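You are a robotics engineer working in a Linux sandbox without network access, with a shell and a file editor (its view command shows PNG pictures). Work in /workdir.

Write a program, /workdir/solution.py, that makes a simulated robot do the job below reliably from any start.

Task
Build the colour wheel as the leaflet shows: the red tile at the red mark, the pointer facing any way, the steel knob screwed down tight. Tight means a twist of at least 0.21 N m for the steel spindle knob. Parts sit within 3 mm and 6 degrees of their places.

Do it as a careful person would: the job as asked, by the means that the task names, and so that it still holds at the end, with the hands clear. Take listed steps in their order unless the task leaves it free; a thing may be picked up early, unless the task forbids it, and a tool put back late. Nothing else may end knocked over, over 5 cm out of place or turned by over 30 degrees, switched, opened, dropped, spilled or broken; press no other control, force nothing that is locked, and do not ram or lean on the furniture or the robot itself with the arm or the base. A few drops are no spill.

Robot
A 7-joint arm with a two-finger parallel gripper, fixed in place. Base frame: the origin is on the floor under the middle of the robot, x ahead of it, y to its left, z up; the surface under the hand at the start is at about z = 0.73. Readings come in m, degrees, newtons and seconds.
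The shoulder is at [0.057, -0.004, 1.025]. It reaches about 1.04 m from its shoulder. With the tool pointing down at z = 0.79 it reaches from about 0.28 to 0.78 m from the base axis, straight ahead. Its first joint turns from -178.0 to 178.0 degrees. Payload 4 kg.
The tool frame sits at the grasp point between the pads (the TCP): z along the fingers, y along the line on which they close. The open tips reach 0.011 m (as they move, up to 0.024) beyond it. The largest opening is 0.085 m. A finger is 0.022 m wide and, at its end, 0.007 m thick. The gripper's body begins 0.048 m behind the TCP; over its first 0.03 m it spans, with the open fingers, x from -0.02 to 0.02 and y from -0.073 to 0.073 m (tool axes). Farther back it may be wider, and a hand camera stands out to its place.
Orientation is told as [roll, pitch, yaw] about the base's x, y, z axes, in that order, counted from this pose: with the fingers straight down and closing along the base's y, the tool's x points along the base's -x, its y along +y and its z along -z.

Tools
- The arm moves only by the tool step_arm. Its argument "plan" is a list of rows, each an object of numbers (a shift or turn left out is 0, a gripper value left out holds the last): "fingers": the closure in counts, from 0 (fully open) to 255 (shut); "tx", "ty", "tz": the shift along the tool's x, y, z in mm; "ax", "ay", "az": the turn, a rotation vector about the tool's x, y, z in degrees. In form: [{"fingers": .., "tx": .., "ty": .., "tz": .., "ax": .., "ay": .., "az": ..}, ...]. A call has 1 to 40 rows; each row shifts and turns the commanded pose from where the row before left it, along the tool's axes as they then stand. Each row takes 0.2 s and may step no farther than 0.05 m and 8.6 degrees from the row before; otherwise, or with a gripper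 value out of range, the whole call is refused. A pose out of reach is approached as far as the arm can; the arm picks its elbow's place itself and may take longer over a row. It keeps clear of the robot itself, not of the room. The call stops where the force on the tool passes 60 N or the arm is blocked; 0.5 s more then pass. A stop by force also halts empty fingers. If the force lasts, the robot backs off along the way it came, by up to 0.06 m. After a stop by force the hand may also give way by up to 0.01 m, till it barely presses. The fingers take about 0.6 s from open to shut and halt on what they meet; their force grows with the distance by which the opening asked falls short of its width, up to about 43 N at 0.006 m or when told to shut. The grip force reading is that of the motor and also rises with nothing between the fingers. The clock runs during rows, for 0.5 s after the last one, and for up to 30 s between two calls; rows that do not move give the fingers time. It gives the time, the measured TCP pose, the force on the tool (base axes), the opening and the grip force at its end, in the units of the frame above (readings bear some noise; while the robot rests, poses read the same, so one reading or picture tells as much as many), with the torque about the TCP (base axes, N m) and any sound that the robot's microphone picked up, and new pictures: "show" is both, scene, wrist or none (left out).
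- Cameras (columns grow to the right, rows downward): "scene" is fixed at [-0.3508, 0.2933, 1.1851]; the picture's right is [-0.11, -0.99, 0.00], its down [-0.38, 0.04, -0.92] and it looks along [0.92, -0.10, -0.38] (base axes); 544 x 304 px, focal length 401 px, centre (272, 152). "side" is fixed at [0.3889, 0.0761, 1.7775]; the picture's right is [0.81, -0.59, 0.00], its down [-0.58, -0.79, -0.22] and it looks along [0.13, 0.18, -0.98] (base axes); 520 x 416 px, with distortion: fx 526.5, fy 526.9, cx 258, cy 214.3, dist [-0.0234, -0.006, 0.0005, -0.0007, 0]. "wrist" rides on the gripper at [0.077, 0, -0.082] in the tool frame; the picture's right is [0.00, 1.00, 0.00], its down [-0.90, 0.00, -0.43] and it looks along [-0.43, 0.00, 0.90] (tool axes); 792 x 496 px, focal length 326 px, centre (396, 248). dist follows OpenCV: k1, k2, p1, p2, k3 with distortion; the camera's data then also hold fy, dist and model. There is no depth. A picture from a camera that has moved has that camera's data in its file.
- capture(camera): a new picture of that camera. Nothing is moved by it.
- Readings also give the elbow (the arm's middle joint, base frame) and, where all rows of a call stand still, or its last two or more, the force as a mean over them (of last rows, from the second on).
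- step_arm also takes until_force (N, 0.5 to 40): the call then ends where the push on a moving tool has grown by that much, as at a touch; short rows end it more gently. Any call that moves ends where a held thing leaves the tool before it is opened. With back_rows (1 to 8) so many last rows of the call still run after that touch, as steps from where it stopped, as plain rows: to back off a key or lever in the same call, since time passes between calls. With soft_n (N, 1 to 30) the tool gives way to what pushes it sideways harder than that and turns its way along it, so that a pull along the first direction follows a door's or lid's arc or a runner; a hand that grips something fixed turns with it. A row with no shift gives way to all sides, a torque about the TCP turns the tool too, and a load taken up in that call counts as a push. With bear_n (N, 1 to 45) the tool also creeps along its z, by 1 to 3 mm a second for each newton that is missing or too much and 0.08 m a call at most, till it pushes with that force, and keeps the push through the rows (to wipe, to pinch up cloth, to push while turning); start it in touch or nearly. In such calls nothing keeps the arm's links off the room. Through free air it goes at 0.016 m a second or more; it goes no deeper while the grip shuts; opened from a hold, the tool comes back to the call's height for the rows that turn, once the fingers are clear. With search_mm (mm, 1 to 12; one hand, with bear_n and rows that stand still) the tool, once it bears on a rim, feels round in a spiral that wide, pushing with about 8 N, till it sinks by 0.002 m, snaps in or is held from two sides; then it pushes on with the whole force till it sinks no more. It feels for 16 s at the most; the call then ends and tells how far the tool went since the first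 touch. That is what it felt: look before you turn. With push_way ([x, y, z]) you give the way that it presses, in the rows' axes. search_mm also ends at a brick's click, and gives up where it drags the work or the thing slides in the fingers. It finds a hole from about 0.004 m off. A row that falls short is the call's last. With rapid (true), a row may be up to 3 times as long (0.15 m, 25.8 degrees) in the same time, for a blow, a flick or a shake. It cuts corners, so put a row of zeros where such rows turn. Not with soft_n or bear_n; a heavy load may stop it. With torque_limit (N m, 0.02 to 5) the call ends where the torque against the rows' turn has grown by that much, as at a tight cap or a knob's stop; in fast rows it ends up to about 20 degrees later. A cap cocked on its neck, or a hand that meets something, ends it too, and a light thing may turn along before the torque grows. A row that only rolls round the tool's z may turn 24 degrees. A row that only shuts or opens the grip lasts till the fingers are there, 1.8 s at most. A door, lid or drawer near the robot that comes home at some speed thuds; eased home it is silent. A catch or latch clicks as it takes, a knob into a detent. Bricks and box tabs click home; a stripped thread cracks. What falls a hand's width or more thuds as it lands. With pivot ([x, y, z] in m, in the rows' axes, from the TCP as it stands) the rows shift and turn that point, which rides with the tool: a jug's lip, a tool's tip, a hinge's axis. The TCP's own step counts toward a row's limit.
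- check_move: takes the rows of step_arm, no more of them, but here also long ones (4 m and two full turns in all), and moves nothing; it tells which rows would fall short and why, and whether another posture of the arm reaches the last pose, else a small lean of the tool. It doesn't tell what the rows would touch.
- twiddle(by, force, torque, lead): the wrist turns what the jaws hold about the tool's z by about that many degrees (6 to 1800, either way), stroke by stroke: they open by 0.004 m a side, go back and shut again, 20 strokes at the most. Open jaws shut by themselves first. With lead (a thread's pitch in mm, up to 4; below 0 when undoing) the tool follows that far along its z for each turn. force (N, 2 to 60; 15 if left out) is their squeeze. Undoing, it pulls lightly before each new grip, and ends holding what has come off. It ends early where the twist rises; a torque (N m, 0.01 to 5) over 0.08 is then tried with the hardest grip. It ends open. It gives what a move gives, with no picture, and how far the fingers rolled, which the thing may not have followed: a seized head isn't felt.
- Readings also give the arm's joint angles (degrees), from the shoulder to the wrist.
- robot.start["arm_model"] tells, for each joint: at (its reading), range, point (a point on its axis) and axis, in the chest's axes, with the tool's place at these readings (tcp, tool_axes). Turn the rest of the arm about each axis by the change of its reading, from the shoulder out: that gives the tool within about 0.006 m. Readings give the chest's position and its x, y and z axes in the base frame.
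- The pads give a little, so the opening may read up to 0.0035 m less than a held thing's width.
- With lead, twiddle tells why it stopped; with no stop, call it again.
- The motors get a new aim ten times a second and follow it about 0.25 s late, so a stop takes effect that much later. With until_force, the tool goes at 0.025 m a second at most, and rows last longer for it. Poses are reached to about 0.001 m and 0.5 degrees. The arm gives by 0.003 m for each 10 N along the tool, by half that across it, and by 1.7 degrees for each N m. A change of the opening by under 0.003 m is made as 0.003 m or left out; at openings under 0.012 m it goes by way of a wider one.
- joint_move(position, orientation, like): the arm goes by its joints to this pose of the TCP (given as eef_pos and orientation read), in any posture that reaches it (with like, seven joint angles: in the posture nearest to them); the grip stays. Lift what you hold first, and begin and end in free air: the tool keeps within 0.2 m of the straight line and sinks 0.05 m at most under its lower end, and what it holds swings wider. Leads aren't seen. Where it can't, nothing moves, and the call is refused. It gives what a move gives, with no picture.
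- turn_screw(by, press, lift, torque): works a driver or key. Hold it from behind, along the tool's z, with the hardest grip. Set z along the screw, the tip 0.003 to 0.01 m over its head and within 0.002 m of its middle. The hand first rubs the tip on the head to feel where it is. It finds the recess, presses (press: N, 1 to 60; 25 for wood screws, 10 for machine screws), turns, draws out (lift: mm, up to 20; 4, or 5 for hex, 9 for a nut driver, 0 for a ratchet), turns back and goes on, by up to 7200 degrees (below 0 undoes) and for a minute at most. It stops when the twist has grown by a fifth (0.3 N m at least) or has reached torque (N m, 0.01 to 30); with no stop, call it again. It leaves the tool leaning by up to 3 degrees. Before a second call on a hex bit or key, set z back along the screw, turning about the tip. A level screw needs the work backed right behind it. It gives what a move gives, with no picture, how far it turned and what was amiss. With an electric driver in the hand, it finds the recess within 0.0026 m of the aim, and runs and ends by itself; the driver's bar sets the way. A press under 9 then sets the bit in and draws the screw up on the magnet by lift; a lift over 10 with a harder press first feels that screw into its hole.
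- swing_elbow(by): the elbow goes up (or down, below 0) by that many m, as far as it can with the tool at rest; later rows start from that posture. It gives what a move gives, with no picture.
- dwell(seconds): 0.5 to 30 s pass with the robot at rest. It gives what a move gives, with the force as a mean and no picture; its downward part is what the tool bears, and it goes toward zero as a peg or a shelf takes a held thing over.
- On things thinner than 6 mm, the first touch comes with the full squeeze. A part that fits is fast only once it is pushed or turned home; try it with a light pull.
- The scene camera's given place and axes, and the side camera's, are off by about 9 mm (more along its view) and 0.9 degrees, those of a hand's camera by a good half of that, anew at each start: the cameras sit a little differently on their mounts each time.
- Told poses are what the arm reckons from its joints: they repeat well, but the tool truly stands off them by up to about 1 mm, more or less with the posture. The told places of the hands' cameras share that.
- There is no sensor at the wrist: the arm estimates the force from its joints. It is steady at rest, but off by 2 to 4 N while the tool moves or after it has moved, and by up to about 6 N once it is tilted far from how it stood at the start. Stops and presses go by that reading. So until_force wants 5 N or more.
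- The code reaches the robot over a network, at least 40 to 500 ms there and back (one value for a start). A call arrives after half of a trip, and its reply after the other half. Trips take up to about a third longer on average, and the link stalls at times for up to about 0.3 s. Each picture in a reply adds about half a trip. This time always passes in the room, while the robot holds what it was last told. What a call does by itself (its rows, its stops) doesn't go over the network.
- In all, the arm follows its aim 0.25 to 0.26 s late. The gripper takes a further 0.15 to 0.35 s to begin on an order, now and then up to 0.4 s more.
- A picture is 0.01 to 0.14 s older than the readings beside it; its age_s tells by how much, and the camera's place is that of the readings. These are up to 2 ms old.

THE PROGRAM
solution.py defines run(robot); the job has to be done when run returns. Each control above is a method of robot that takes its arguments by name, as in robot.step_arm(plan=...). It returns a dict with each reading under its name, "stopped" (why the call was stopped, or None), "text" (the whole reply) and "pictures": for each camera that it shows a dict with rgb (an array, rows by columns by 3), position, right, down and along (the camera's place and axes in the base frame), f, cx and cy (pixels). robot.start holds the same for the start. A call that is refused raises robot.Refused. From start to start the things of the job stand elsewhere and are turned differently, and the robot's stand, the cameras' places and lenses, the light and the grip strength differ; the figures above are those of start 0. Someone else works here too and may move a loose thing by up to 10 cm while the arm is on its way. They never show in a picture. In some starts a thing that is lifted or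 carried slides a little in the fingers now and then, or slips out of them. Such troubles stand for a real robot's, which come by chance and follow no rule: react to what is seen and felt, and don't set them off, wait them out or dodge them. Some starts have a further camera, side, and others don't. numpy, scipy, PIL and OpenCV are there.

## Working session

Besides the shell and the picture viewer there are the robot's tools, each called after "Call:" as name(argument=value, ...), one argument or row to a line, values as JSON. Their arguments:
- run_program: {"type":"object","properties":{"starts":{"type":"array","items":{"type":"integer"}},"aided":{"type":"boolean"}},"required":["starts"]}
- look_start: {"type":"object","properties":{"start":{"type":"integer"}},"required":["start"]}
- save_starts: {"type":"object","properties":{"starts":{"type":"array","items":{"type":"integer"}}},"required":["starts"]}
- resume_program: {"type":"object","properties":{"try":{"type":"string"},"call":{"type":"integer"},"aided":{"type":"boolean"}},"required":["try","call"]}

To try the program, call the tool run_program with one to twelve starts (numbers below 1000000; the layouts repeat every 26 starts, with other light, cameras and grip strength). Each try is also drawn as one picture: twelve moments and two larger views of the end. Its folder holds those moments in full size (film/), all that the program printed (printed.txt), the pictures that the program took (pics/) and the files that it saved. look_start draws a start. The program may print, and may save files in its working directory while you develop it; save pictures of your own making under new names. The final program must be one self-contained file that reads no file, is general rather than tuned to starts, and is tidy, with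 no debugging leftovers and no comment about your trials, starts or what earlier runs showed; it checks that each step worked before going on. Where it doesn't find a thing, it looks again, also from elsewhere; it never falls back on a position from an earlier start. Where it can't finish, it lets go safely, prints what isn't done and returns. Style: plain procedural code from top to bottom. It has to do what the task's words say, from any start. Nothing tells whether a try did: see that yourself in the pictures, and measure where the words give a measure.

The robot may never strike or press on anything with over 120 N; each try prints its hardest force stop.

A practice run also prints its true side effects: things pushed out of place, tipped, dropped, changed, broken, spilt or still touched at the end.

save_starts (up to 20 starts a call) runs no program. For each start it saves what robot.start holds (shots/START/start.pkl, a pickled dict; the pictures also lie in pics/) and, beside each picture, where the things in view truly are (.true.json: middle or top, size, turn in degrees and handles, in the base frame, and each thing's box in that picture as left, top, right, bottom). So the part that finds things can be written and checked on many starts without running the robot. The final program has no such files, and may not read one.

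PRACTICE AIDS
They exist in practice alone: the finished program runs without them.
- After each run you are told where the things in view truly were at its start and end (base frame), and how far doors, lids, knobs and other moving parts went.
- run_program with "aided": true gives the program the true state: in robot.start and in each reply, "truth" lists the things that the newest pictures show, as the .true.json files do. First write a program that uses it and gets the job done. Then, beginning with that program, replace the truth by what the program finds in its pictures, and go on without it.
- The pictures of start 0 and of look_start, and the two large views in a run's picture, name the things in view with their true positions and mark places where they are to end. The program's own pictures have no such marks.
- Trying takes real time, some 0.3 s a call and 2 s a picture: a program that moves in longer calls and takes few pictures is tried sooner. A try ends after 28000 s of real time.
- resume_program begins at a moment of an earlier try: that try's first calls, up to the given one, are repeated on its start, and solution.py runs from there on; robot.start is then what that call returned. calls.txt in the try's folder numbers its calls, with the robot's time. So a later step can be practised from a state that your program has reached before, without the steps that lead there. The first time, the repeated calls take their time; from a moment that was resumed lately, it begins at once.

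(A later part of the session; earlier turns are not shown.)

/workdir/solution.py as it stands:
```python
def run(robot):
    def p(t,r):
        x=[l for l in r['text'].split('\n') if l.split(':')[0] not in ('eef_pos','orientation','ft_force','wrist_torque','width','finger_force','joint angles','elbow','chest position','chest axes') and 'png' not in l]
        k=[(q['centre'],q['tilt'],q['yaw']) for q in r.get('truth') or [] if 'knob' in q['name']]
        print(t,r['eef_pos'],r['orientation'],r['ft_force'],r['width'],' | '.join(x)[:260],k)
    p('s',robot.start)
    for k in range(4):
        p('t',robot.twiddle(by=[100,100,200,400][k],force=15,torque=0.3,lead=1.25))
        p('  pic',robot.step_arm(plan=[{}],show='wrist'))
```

```bash
cd /workdir && cat build.sh && ./build.sh && wc -l src/*.py solution.py dev_tail.py && python -c "import ast;ast.parse(open('solution.py').read())" && python -m pyflakes solution.py 2>&1 | head -20; nproc
```

```text
#!/bin/bash
cd /workdir
if [ "$1" = final ]; then cat src/*.py | grep -v '#DEV' > solution.py; else cat src/*.py dev_tail.py > solution.py; fi
python -m py_compile solution.py && wc -l solution.py
1484 solution.py
   231 src/a_shapes.py
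   349 src/b_vision.py
   230 src/c_motion.py
   251 src/d_find.py
   125 src/e_plan.py
   248 src/f_work.py
  1484 solution.py
    50 dev_tail.py
  2968 total
python3.13: No module named pyflakes
2
```

```bash
cd /workdir && cat src/a_shapes.py src/b_vision.py
```

```text
"""Builds the colour wheel: eight tiles, three tone discs, spacer, pointer and knob.

Everything is found with the hand camera. Poses are 4 x 4 matrices in the base frame,
lengths are in metres and angles in degrees. `job` holds what is known so far.
"""
import cv2
import numpy as np
from scipy.optimize import linear_sum_assignment
from scipy.spatial.transform import Rotation

X, Y, UP = np.eye(3)
FINGERS_DOWN = np.diag([-1.0, 1.0, -1.0])

# The leaflet's order. Seen from above, the tiles follow clockwise from the red mark.
TILES = ['red', 'orange', 'yellow', 'green', 'teal', 'blue', 'purple', 'pink']
STACK = ['black', 'grey', 'white', 'spacer', 'pointer', 'knob']

# Red, green and blue of each surface in even light, where the board's tan is the reference.
COLOURS = {
    'red': (0.87, 0.26, 0.22), 'orange': (0.96, 0.55, 0.23), 'yellow': (0.98, 0.9, 0.33),
    'green': (0.35, 0.69, 0.25), 'teal': (0.17, 0.64, 0.6), 'blue': (0.24, 0.35, 0.72),
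    'purple': (0.46, 0.28, 0.62), 'pink': (0.95, 0.46, 0.7), 'black': (0.3, 0.3, 0.29),
    'grey': (0.57, 0.57, 0.55), 'white': (0.99, 1.0, 0.95), 'spacer': (0.44, 0.33, 0.08),
    'pointer': (0.59, 0.43, 0.31), 'knob': (0.69, 0.68, 0.65),
    'table': (0.43, 0.54, 0.61), 'board': (0.645, 0.58, 0.422)}
# How much the light on a surface varies (as a logarithm), and how much glare it tends to show.
SHEEN = dict.fromkeys(COLOURS, (0.3, 0.06)) | {
    'spacer': (1.2, 0.02), 'knob': (0.7, 0.03), 'table': (0.25, 0.03), 'board': (0.22, 0.015)}

TABLE_HEIGHT = 0.73
SPINDLE_LENGTH = 0.0785
PEG_LENGTH = 0.015
FULL_OPENING = 0.0853
ARM_SPAN = 0.726
STAND_OFF = 0.045
THREAD_PITCH = 1.25
THREAD_TRAVEL = 0.0076
FULL_TWIST, LEAST_TWIST = 0.3, 0.24


# ---------------------------------------------------------------- poses

def turn(axis, degrees):
    return Rotation.from_rotvec(np.radians(degrees) * np.asarray(axis, float)).as_matrix()


def frame(axes=np.eye(3), place=(0, 0, 0)):
    pose = np.eye(4)
    pose[:3, :3], pose[:3, 3] = axes, place
    return pose


def shift(by):
    return frame(place=by)


def about(point, axis, degrees):
    axes = turn(axis, degrees)
    return frame(axes, point - axes @ point)


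def inverse(pose):
    return frame(pose[:3, :3].T, -pose[:3, :3].T @ pose[:3, 3])


def moved(pose, points):
    return points @ pose[:3, :3].T + pose[:3, 3]


def nudged(pose, step):
    return frame(Rotation.from_rotvec(step[3:]).as_matrix() @ pose[:3, :3], pose[:3, 3] + step[:3])


def pose_gap(a, b):
    """The shift and the rotation vector (radians) that take pose a to pose b."""
    return np.r_[b[:3, 3] - a[:3, 3], Rotation.from_matrix(b[:3, :3] @ a[:3, :3].T).as_rotvec()]


def distance(a, b):
    return np.linalg.norm(a[:3, 3] - b[:3, 3])


def unit(vector):
    return vector / (np.linalg.norm(vector, axis=-1, keepdims=True) + 1e-12)


def angle(a, b):
    return np.degrees(np.arccos(np.clip(a @ b, -1, 1)))


def tilt(pose):
    return min(angle(pose[:3, 2], UP), angle(pose[:3, 2], -UP))


def tool_of(reading):
    axes = Rotation.from_euler('xyz', reading['orientation'], degrees=True).as_matrix()
    return frame(axes @ FINGERS_DOWN, reading['eef_pos'])


# ---------------------------------------------------------------- shapes of the kit and the hand

def ring(radius, count=48, centre=(0, 0)):
    a = np.arange(count) * 2 * np.pi / count
    return centre + radius * np.c_[np.cos(a), np.sin(a)]


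def rectangle(x, y):
    return np.array([[x, -y], [x, y], [-x, y], [-x, -y]])


def at_height(outline, z):
    return np.c_[outline, np.full(len(outline), z)]


def inset(outline, by):
    after = unit(np.roll(outline, -1, 0) - outline)[:, ::-1] * [-1, 1]
    before = np.roll(after, 1, 0)
    return outline + by * (after + before) / (1 + (after * before).sum(1))[:, None]


def along_loop(loop, count):
    """Evenly spread points on a closed line, and the line's direction at each."""
    step = np.roll(loop, -1, 0) - loop
    ends = np.cumsum(np.linalg.norm(step, axis=1))
    run = (np.arange(count) + 0.5) * ends[-1] / count
    k = np.searchsorted(ends, run)
    way = unit(step[k])
    return loop[k] + step[k] - way * (ends[k] - run)[:, None], way


def prism(outline, height, bevel, marks=(), count=64, foot=0, foot_marks=None):
    """A flat convex body about its middle, whose lowest stretch may be a narrower foot.

    Marks are holes or print, each an outline and its depth; both faces have them unless there is a foot.
    """
    top, edge = height / 2, along_loop(outline, count)[0]
    face, crease, shoulder = (at_height(inset(outline, bevel * k), top - bevel * (1 - k)) for k in (1, 0.5, 0))
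    corners = np.vstack([face, shoulder])
    return dict(outline=outline, height=height, bevel=bevel, count=count, foot=foot,
                radius=np.linalg.norm(outline, axis=1).max(),
                corners=np.vstack([corners, corners * [1, 1, -1] + UP * foot, at_height(outline * 0.53, -top)]),
                skin=np.vstack([at_height(edge, top), at_height(edge, -top), at_height(edge[::2] * 0.55, top)]),
                rims=[along_loop(loop, count) for loop in (face, crease, shoulder)],
                marks=[[along_loop(at_height(mark, top - depth), 18) for mark, depth in side]
                       for side in (marks, foot_marks or marks)])


def tile_outline():
    arc = np.radians(np.linspace(-22.2, 22.2, 9))
    outer = 0.09 * np.c_[-np.sin(arc), np.cos(arc)]
    return np.vstack([[[-0.0185, 0.046], [0.0185, 0.046]], outer]) - [0, 0.068]


PEGS = [(-0.013, 0), (0.013, 0)]
BOARD = prism(rectangle(0.1697, 0.2897), 0.009, 0.0005, count=200)
BASE = prism(ring(0.1021, 96), 0.0155, 0.0018, count=160,
             marks=[(np.array([[0.0823, 0], [0.0996, -0.0126], [0.0996, 0.0126]]), 0)])
BASE_ON_BOARD = shift([0.03, 0, 0.0125])
POINTER_REST = prism(rectangle(0.019, 0.0035), 0.007, 0, count=24)
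REST_PLACES = [(-0.128, -0.038, 0.008), (-0.128, 0.038, 0.008)]
PAD_PLACE = np.array([0.0111, 0.04685, -0.00935])
PAD_STRIP = prism(rectangle(0.00258, 0.01697), 0.0001, 0, count=48)
TILE = prism(tile_outline(), 0.016, 0.0004, [(ring(0.0034, 24, peg), 0) for peg in PEGS], count=80)
BORE = [(ring(0.0055), 0), (ring(0.0045), 0.001)]
SHAPES = dict.fromkeys(TILES, TILE) | {
    'black': prism(ring(0.028), 0.012, 0.0009, BORE),
    'grey': prism(ring(0.022), 0.012, 0.0009, BORE),
    'white': prism(ring(0.016), 0.012, 0.0009, BORE),
    'spacer': prism(ring(0.008), 0.016, 0.0008, BORE),
    'pointer': prism(np.array([[0.066, 0], [0.048, 0.0095], [-0.048, 0.0095], [-0.066, 0],
                               [-0.048, -0.0095], [0.048, -0.0095]]),
                     0.009, 0.0004, [(ring(0.0046), 0)], count=100),
    'knob': prism(ring(0.015, 12), 0.016, 0.0009, [(ring(0.0045), 0)],
                  foot=0.006, foot_marks=[(ring(0.008), 0), (ring(0.0058), 0)])}

CAMERA = frame(turn(Y, -25.4) @ turn(UP, 90), [0.077, 0, -0.082])

# Boxes (low corner, high corner) in the tool frame: body, camera, bracket and plug.
WRIST_BOXES = np.array([[(-0.042, -0.045, -0.33), (0.042, 0.045, -0.07)],
                        [(0.04, -0.025, -0.13), (0.105, 0.025, -0.07)],
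                        [(0, -0.05, -0.19), (0.095, 0.05, -0.125)],
                        [(-0.06, -0.025, -0.14), (0, 0.025, -0.085)]])


def tip_reach(width):
    """How far the fingertips stand beyond the TCP: they swing forward as they shut."""
    return np.sqrt(0.0572 ** 2 - (width / 2 - 0.0054) ** 2) - 0.0325


def finger_boxes(width):
    tip, half = tip_reach(width), width / 2
    knee = half + 0.032
    one = np.array([[(-0.011, half, tip - 0.038), (0.011, half + 0.0075, tip)],
                    [(-0.009, half, tip - 0.05), (0.009, half + 0.015, tip - 0.01)],
                    [(-0.0195, half - 0.002, tip - 0.075), (0.0195, half + 0.018, tip - 0.043)],
                    [(-0.0135, half, tip - 0.06), (0.0135, knee + 0.002, tip - 0.044)],
                    [(-0.0135, half, tip - 0.076), (0.0135, 0.6 * knee + 0.028, tip - 0.06)],
                    [(-0.02, 0, -0.078), (0.02, 0.04, -0.048)],
                    [(-0.02, 0, -0.1), (0.02, 0.073, tip - 0.078)]])
    return np.vstack([one, np.sort(one * [1, -1, 1], axis=1)])


def hand_boxes(width):
    return np.vstack([finger_boxes(width), WRIST_BOXES])


def box_around(name, pose):
    corners = moved(pose, SHAPES[name]['corners'])
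    return np.array([[corners.min(0), corners.max(0)]])


def box_corners(boxes):
    choice = np.indices((2, 2, 2)).reshape(3, 8).T
    return np.where(choice, boxes[:, 1:], boxes[:, :1])


def seat(base, name):
    """The pose that a part is to have on the base."""
    top = base @ shift(UP * BASE['height'] / 2)
    if name in TILES:
        return top @ frame(turn(UP, -90 - 45 * TILES.index(name))) @ shift([0, 0.068, TILE['height'] / 2])
    under = sum(SHAPES[other]['height'] for other in STACK[:STACK.index(name)])
    return top @ shift(UP * (under + SHAPES[name]['height'] / 2))



def first_seat(base, name):
    """Where a part comes to rest when it is put on: the knob has yet to go down its thread."""
    return shift(UP * THREAD_TRAVEL * (name == 'knob')) @ seat(base, name)


# ---------------------------------------------------------------- fitting shapes to pictures

def view_of(reading, mounting):
    picture, tool = reading['pictures']['wrist'], tool_of(reading)
    return dict(image=cv2.GaussianBlur(picture['rgb'].astype(np.float32), (0, 0), 0.7),
                tool=tool, camera=tool @ mounting, f=picture['f'],
                centre=np.array([picture['cx'], picture['cy']]) - 0.5,
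                boxes=finger_boxes(reading['width']))


def project(view, points):
    local = moved(inverse(view['camera']), points)
    return view['centre'] + view['f'] * local[..., :2] / np.maximum(local[..., 2:], 1e-3)


def sample(image, pixels):
    pixels = pixels.astype(np.float32).reshape(len(pixels), -1, 2)
    return cv2.remap(image, pixels[..., 0], pixels[..., 1], cv2.INTER_LINEAR,
                     borderMode=cv2.BORDER_REPLICATE)


def in_sight(view, points, margin=0.0015):
    """Which points fall inside the picture without being hidden by the hand."""
    back = inverse(view['tool'])
    eye = moved(back, view['camera'][:3, 3])
    rays = moved(back, points) - eye + 1e-9
    a = (view['boxes'][:, None, 0] - margin - eye) / rays
    b = (view['boxes'][:, None, 1] + margin - eye) / rays
    enter, leave = np.minimum(a, b).max(-1), np.maximum(a, b).min(-1)
    pixels = project(view, points)
    inside = (pixels > 3).all(1) & (pixels < np.array(view['image'].shape[1::-1]) - 4).all(1)
    return inside & ~((enter < leave) & (enter < 1)).any(0)


def shape_edges(view, shape, pose):
    """Points and directions on the edges a view shows. Kind: 0 outline, 1 crease, 2 mark."""
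    eye = moved(inverse(pose), view['camera'][:3, 3])
    pixels = project(view, moved(pose, shape['corners'])).astype(np.float32)
    hull = cv2.convexHull(pixels, returnPoints=False).ravel()
    pieces = [(*along_loop(shape['corners'][hull], shape['count']), 0)]
    if abs(eye[2]) > shape['height'] / 2 + 0.2 * np.linalg.norm(eye):
        near, scale = np.array([1, 1, np.sign(eye[2])]), view['f'] / np.linalg.norm(eye)
        face, crease, shoulder = shape['rims']
        facing = np.cross(unit(eye - crease[0]), crease[1])[:, 2]
        side = facing * shape['height'] * scale > 3
        wide = (facing + abs(unit(eye)[2])) * shape['bevel'] * scale > 1.3
        pieces += [(at[seen] * near + UP * shape['foot'] * (eye[2] < 0), way[seen], 1)
                   for (at, way), seen in ((face, wide), (crease, side & ~wide), (shoulder, side & wide))]
        pieces += [(at * near, way, 2) for at, way in shape['marks'][int(eye[2] < 0)]]
    at, way = (np.vstack([piece[k] for piece in pieces]) for k in (0, 1))
    kind = np.concatenate([np.full(len(piece[0]), piece[2]) for piece in pieces])
    return moved(pose, at), way @ pose[:3, :3].T, kind


def edge_offsets(view, pixels, normals, reach):
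    """How far along each normal the picture has an edge (in pixels), and how strong it is."""
    steps = np.arange(-reach - 1.5, reach + 1.6, 0.5)
    profile = sample(view['image'], pixels[:, None] + steps[:, None] * normals[:, None])
    change = profile[:, 2:] - profile[:, :-2]
    slope = np.maximum(0, -change.sum(2)) if view.get('lighter_inside') else np.linalg.norm(change, axis=2)
    left, middle, right, steps = slope[:, :-2], slope[:, 1:-1], slope[:, 2:], steps[2:-2]
    peaks = middle * (middle >= left) * (middle >= right)
    k = (np.sqrt(peaks) * np.exp(-0.7 * (steps / reach) ** 2)).argmax(1)
    left, middle, right, peaks = (a[np.arange(len(k)), k] for a in (left, middle, right, peaks))
    fine = 0.25 * (right - left) / np.maximum(2 * middle - left - right, 1e-6)
    return steps[k] + np.clip(fine, -0.25, 0.25), peaks


def edge_terms(view, shape, pose, reach):
    """The mismatch of a shape's edges with one picture, as weighted least-squares terms."""
    points, way, kind = shape_edges(view, shape, pose)
    seen = in_sight(view, points)
    if seen.sum() < 8:
        return None
    points, way, kind = points[seen], way[seen], kind[seen]
    pixels = project(view, points)
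    normals = unit(project(view, points + 1e-4 * way) - pixels)[:, ::-1] * [1, -1]
    offset, strength = edge_offsets(view, pixels, normals, reach)
    weight = np.clip(strength / 12, 0, 1) ** 2 / (1 + (offset / (0.3 * reach)) ** 2) ** 2
    weight *= np.where(kind == 1, 0.4, 1) / max(1, reach / 2) ** 2
    local = moved(inverse(view['camera']), points)
    slope = np.c_[normals, -(normals * local[:, :2]).sum(1) / local[:, 2]] * view['f'] / local[:, 2:]
    return dict(points=points, slope=slope @ view['camera'][:3, :3].T, offset=offset, weight=weight,
                support=np.clip(strength / 10, 0, 1) / (1 + (offset / 0.9) ** 2),
                kind=kind, share=seen.mean())


def edge_support(view, shape, pose):
    terms = edge_terms(view, shape, pose, 2)
    return terms['support'].mean() if terms else 0


def slopes_about(terms, point):
    return np.c_[terms['slope'], np.cross(terms['points'] - point, terms['slope'])]


def fit(views, shape, pose, reaches, slack):
    """Moves a shape onto the pictures' edges. Slack is the first pose's doubt (m, radians)."""
    first, stiffness = pose, 1 / np.square(slack)
    for reach in reaches:
        matrix, pull = np.diag(stiffness), stiffness * pose_gap(pose, first)
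        for terms in filter(None, (edge_terms(view, shape, pose, reach) for view in views)):
            slopes = slopes_about(terms, pose[:3, 3])
            matrix = matrix + slopes.T @ (slopes * terms['weight'][:, None])
            pull = pull + slopes.T @ (terms['weight'] * terms['offset'])
        pose = nudged(pose, np.linalg.solve(matrix, pull))
    return pose


def pad_terms(views, reach):
    """The mismatch of the light strips on the open fingers' sides, which all views show alike."""
    blend = dict(views[-1], image=np.mean([view['image'] for view in views], 0),
                 boxes=np.empty((0, 2, 3)), lighter_inside=True)
    strips = [blend['tool'] @ frame(np.c_[Y, UP, X], PAD_PLACE * [1, side, 1]) for side in (-1, 1)]
    found = filter(None, (edge_terms(blend, PAD_STRIP, strip, reach) for strip in strips))
    return [dict(terms, weight=100 * terms['weight']) for terms in found]


def calibrate(job, views, reaches, with_pads):
    """Fits the camera's true mounting together with the level poses of the base and the board."""
    stiffness = 1 / np.square([0.004] * 3 + [0.006] * 3 + [0.01, 0.01, 0.01, 0.05] * 2)
    for reach in reaches:
        matrix, pull = np.diag(stiffness), np.zeros(14)
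        pull[:6] = stiffness[:6] * pose_gap(np.eye(4), inverse(job['mounting']) @ CAMERA)
        groups = []
        for view in views:
            view['camera'] = view['tool'] @ job['mounting']
            groups += [(edge_terms(view, BASE, job['base'], reach), view['camera'], 6, job['base']),
                       (edge_terms(view, BOARD, job['board'], reach), view['camera'], 10, job['board'])]
        if with_pads:
            groups += [(terms, views[-1]['camera'], None, None) for terms in pad_terms(views, reach)]
        for terms, camera, column, pose in groups:
            if terms:
                slopes = np.zeros((len(terms['offset']), 14))
                slopes[:, :6] = -slopes_about(terms, camera[:3, 3]) @ np.kron(np.eye(2), camera[:3, :3])
                if column:
                    slopes[:, column:column + 4] = slopes_about(terms, pose[:3, 3])[:, [0, 1, 2, 5]]
                matrix += slopes.T @ (slopes * terms['weight'][:, None])
                pull += slopes.T @ (terms['weight'] * terms['offset'])
        step = np.linalg.solve(matrix, pull)
        job['mounting'] = job['mounting'] @ nudged(np.eye(4), step[:6])
        for body, (x, y, z, yaw) in zip(('base', 'board'), step[6:].reshape(2, 4)):
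            job[body] = nudged(job[body], np.array([x, y, z, 0, 0, yaw]))
    for view in views:
        view['camera'] = view['tool'] @ job['mounting']


# ---------------------------------------------------------------- finding things in pictures

def flattened(view, image, plane, size, cell):
    """A picture as it falls on a plane: columns run along the plane's x, rows along its y."""
    lens = np.array([[view['f'], 0, view['centre'][0]], [0, view['f'], view['centre'][1]], [0, 0, 1]])
    grid = np.array([[cell, 0, -cell * size[0] / 2], [0, cell, -cell * size[1] / 2], [0, 0, 1]])
    warp = lens @ (inverse(view['camera']) @ plane)[:3, [0, 1, 3]] @ grid
    flat = cv2.warpPerspective(image, warp, size, flags=cv2.INTER_LINEAR | cv2.WARP_INVERSE_MAP)
    depth = warp[2, 0] * np.arange(size[0]) + warp[2, 1] * np.arange(size[1])[:, None] + warp[2, 2]
    return flat * np.float32(depth > 0.02)[..., None]


def peaks(score, count, least, apart):
    """The best few cells of a score map, each as (column, row)."""
    score, found = score.copy(), []
    while len(found) < count and score.max() > least:
        row, column = np.unravel_index(score.argmax(), score.shape)
        found.append((int(column), int(row)))
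        cv2.circle(score, found[-1], apart, -1, -1)
    return found


def spot_plate(view):
    """The place of a round plate of the base's size, as a level pose, or None."""
    cell, size, plate = 0.003, (360, 360), dict(BASE, marks=[[], []])
    plane = shift(np.r_[view['tool'][:2, 3], TABLE_HEIGHT + 0.02])
    flat = cv2.GaussianBlur(flattened(view, view['image'], plane, size, cell), (0, 0), 1)
    change = (cv2.Sobel(flat, -1, 1, 0) + 1j * cv2.Sobel(flat, -1, 0, 1)) / 8
    edges = (change ** 2).sum(2) / ((abs(change) ** 2).sum(2) + 25)
    spokes = (np.arange(-40, 41) + 1j * np.arange(-40, 41)[:, None]) * cell
    hoop = (abs(abs(spokes) - BASE['radius']) < 0.005) * np.exp(2j * np.angle(spokes))
    hoop /= abs(hoop).sum()
    votes = sum(cv2.filter2D(np.float32(part(edges)), -1, part(hoop)) for part in (np.real, np.imag))
    for found in peaks(votes, 4, 0.2, 10):
        pose = plane @ shift(np.r_[(np.array(found) - size[0] / 2) * cell, -0.003])
        pose = fit([view], plate, pose, [8, 6, 4, 3, 2], [0.01] * 3 + [1e-4] * 3)
        terms = edge_terms(view, plate, pose, 2)
        if terms and terms['share'] > 0.45 and terms['support'].mean() > 0.4:
            return pose
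    return None


def turned_to_mark(view, plate):
    """A plate's pose turned so that its x points at the red mark, or None if that doesn't show."""
    circle = moved(plate, at_height(ring(0.096, 180), BASE['height'] / 2))
    red, green, blue = sample(view['image'], project(view, circle))[:, 0].T
    redness = (red - np.maximum(green, blue) - abs(green - blue)).clip(0) * in_sight(view, circle)
    redness = sum(np.roll(redness, k) for k in range(-2, 3)) / 5
    return plate @ frame(turn(UP, 2 * redness.argmax())) if redness.max() > 25 else None


def balance(job, view):
    """Adds a view's exposure, judged by the board's tan, and the pixels that the hand leaves free."""
    spots = board_spots(job, 0.02, 0.01)
    spots = spots[in_sight(view, spots)]
    if len(spots) > 40:
        job['gain'] = np.median(sample(view['image'], project(view, spots))[:, 0], 0) / COLOURS['board']
    codes, index = np.unique(np.int32(view['image'] / 4) @ [4096, 64, 1], return_inverse=True)
    view['tones'] = np.c_[codes // 4096, codes // 64 % 64, codes % 64] * 4 + 2
    view['gain'], view['index'] = job['gain'], index.reshape(view['image'].shape[:2])
    view['board'], view['table'] = (oddness(view, name, view['tones']) for name in ('board', 'table'))
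    view['free'] = np.ones(view['image'].shape[:2], np.float32)
    for corners in box_corners(view['boxes'] + [[-0.002], [0.002]]):
        pixels = project(view, moved(view['tool'], corners)).astype(np.int32)
        cv2.fillConvexPoly(view['free'], cv2.convexHull(pixels), 0)


def board_spots(job, spacing, margin):
    """A grid of points on the board's top, clear of its edges and of the base."""
    x, y = (np.arange(margin - half, half - margin, spacing) for half in BOARD['outline'].max(0))
    spots = moved(job['board'], at_height(np.dstack(np.meshgrid(x, y)).reshape(-1, 2), BOARD['height'] / 2))
    return spots[np.linalg.norm(spots - job['base'][:3, 3], axis=1) > BASE['radius'] + margin]


def oddness(view, name, colours):
    """How unlikely colours are for a surface in this view, given shade, glare and overexposure."""
    spread, glare = SHEEN[name]
    shade, gloss = (a.reshape(-1, 1) for a in np.meshgrid(np.linspace(-3.6, 2.1, 20), np.arange(-1, 7) * 0.7))
    light = np.power(COLOURS[name], 2.2) * np.exp(spread * shade)
    looks = np.minimum(np.maximum(light + glare * gloss, light / 2) ** (1 / 2.2) * view['gain'], 255)
    colours, looks = np.float32(colours / 7), np.float32(looks / 7)
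    rarity = np.float32((looks ** 2).sum(1) + (shade ** 2 + abs(gloss)).ravel())
    return (rarity - 2 * colours @ looks.T).min(-1) + (colours ** 2).sum(-1)


def colour_mask(view, name):
    """From 0 to 1 for each pixel: how much more it looks like the part than like board or table."""
    bare = np.minimum(view['board'], view['table']).clip(max=14)
    return (1 / (1 + np.exp((oddness(view, name, view['tones']) - bare).clip(max=60) / 3)))[view['index']]


def colour_share(views, masks, plane, size, cell):
    """For each cell of a plane, the share of the views that show the colour there."""
    total = sum(flattened(view, mask, plane, size, cell) for view, mask in zip(views, masks))
    return total[..., 0] / np.maximum(total[..., 1], 1)


def stencil(shape, yaw, cell):
    """A filter that answers to a patch of the shape's outline standing out from its surround."""
    reach = int(shape['radius'] / cell) + 6
    inside = np.zeros((2 * reach + 1, 2 * reach + 1), np.uint8)
    corners = shape['outline'] @ turn(UP, yaw)[:2, :2].T / cell + reach
    cv2.fillConvexPoly(inside, np.int32(corners * 16), 1, shift=4)
    around = cv2.dilate(inside, np.ones((3, 3)), iterations=3) - inside
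    return np.float32(inside / inside.sum() - around / around.sum())


def patches(job, views, name, centre, half):
    """Level poses around a place at which the views agree on the part's colour and outline."""
    shape, cell = SHAPES[name], 0.002
    plane = frame(job['board'][:3, :3], np.r_[centre[:2], job['board'][2, 3]])
    size = (int(2 * half[0] / cell), int(2 * half[1] / cell))
    yaws = range(0, 360, 15) if name in TILES else range(0, 180, 10) if name == 'pointer' else [0]
    face = 0 if name == 'spacer' else shape['height'] / 2
    best, source = np.full(size[::-1], -1, np.float32), np.zeros((size[1], size[0], 2))
    masks = [np.dstack([colour_mask(view, name) * view['free'], view['free']]) for view in views]
    for level in np.array([-0.003, 0.0045, 0.0115, 0.02, 0.036]) + shape['height'] / 2:
        share = colour_share(views, masks, plane @ shift(UP * (level + face)), size, cell)
        for yaw in yaws:
            match = cv2.filter2D(share, -1, stencil(shape, yaw, cell), borderType=cv2.BORDER_CONSTANT)
            source[match > best] = level, yaw
            best = np.maximum(best, match)
    spots = (np.indices(size[::-1])[::-1].transpose(1, 2, 0) - np.array(size) / 2) * cell
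    outside = abs(spots + (inverse(job['board']) @ plane)[:2, 3]) - BOARD['outline'].max(0)
    best *= np.clip(1.2 - outside.max(2) / 0.15, 0.4, 1)
    return [plane @ frame(turn(UP, source[row, column, 1]), np.r_[spots[row, column], source[row, column, 0]])
            for column, row in peaks(best, 6, 0.07, 10)]


def face_colour(view, name, pose):
    """The colour of the face that a part shows and how mottled it is, or None if it is out of sight."""
    shape, eye = SHAPES[name], unit(moved(inverse(pose), view['camera'][:3, 3]))
    face = 0 if name == 'spacer' else np.clip(2.5 * eye[2], -1, 1) * shape['height'] / 2
    spots = at_height(along_loop(shape['outline'] * 0.72, 24)[0], face)
    spots = spots[in_sight(view, moved(pose, spots))]
    if len(spots) < 6:
        return None
    colours, ramps = sample(view['image'], project(view, moved(pose, spots)))[:, 0], at_height(spots[:, :2], 1)
    shading = ramps @ np.linalg.lstsq(ramps, colours, rcond=None)[0]
    return np.median(colours, 0), np.median(np.linalg.norm(colours - shading, axis=1)) * (name != 'spacer')


def likeness(views, name, pose):
    """From 0 to 1: how well the pictures bear out the part's edges, holes and plain colour at a pose."""
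    shape, scores, shares = SHAPES[name], [], []
    kin = [name] + [other for other in TILES if other != name and name in TILES]
    for view in views:
        own = fit([view], shape, pose, [2, 2], [0.0003] * 3 + [1e-4] * 3)
        terms, face = edge_terms(view, shape, own, 2), face_colour(view, name, own)
        if terms and face and terms['share'] > 0.3:
            edges, holes = terms['support'], terms['support'][terms['kind'] == 2]
            odd = [min(30, oddness(view, other, face[0])) for other in kin]
            scores.append([edges.mean(), holes.mean() if len(holes) else 0.8 * edges.mean(), face[1]] + odd)
            shares.append(terms['share'])
    if len(scores) < np.clip(len(views), 1, 2):
        return 0.0
    edges, holes, mottle, *odd = np.average(scores, 0, shares)
    doubt = max(0, odd[0] - 6) / 40 + (odd[0] - min(odd)) / 15 + max(0, mottle - 9) / 35
    return (0.7 * edges + 0.3 * holes) * np.exp(-doubt)


def tipped(job, name, pose):
    """Starts for a fit: a pose, and the same leaning or hanging over the board's edge."""
    shape, middle, lean = SHAPES[name], pose[:3, 3], 18 if name in TILES + ['pointer'] else 32
    starts = [pose] + [about(middle, turn(UP, way) @ X, lean) @ pose for way in range(0, 360, 60)]
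    for out in np.array([X, -X, Y, -Y]) @ job['board'][:3, :3].T:
        beyond = middle @ out - (moved(job['board'], BOARD['corners']) @ out).max()
        if -0.01 < beyond < shape['radius']:
            span = beyond + ((moved(pose, shape['corners']) - middle) @ out).max() - 0.003
            lean = np.degrees(np.arcsin(BOARD['height'] / max(span, 0.013)))
            start = about(middle, np.cross(UP, out), lean) @ pose
            sunk = job['board'][2, 3] - BOARD['height'] / 2 - moved(start, shape['corners'])[:, 2].min()
            starts += [shift(UP * sunk + out * aside) @ start for aside in (-0.003, 0.003)]
    return starts


def upended(job, name, pose):
    """Starts for a fit in which the part stands on its rim or lies face down, as it may after a fall."""
    spins = (0, 68, 180, -68) if name in TILES else (15,) if name == 'knob' else (0,)
    heading = np.degrees(np.arctan2(pose[1, 0], pose[0, 0]))
    turns = [turn(UP, heading + yaw) @ turn(X, 90) @ turn(UP, spin)
             for spin in spins for yaw in range(0, 360 if name == 'knob' else 180, 30)]
    turns += [turn(X, 180)] * (name == 'knob')
    floor = floor_under(job, pose[None, :3, 3])[0]
    return [frame(axes, np.r_[pose[:2, 3], floor - (SHAPES[name]['corners'] @ axes[2]).min()]) for axes in turns]


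def best_fit(views, name, starts, tipping=0.2):
    shape, slack = SHAPES[name], [0.004] * 3 + [tipping, tipping, 0.2]
    rough = [fit(views, shape, start, [10, 8, 6, 4, 3], slack) for start in starts]
    rough.sort(key=lambda pose: -likeness(views, name, pose))
    fine = [fit(views, shape, pose, [6, 5, 4, 3, 3, 2, 2], slack) for pose in rough[:3]]
    return max(fine, key=lambda pose: likeness(views, name, pose))


def clearest(views, name, pose):
    """Up to three views that show the part at this pose well, the nearest first."""
    corners = moved(pose, SHAPES[name]['corners'])
    clear = [view for view in views if in_sight(view, corners).mean() > 0.7]
    return sorted(clear, key=lambda view: np.linalg.norm((view['camera'] - pose)[:3, 3] * [2, 2, 1]))[:3]
```

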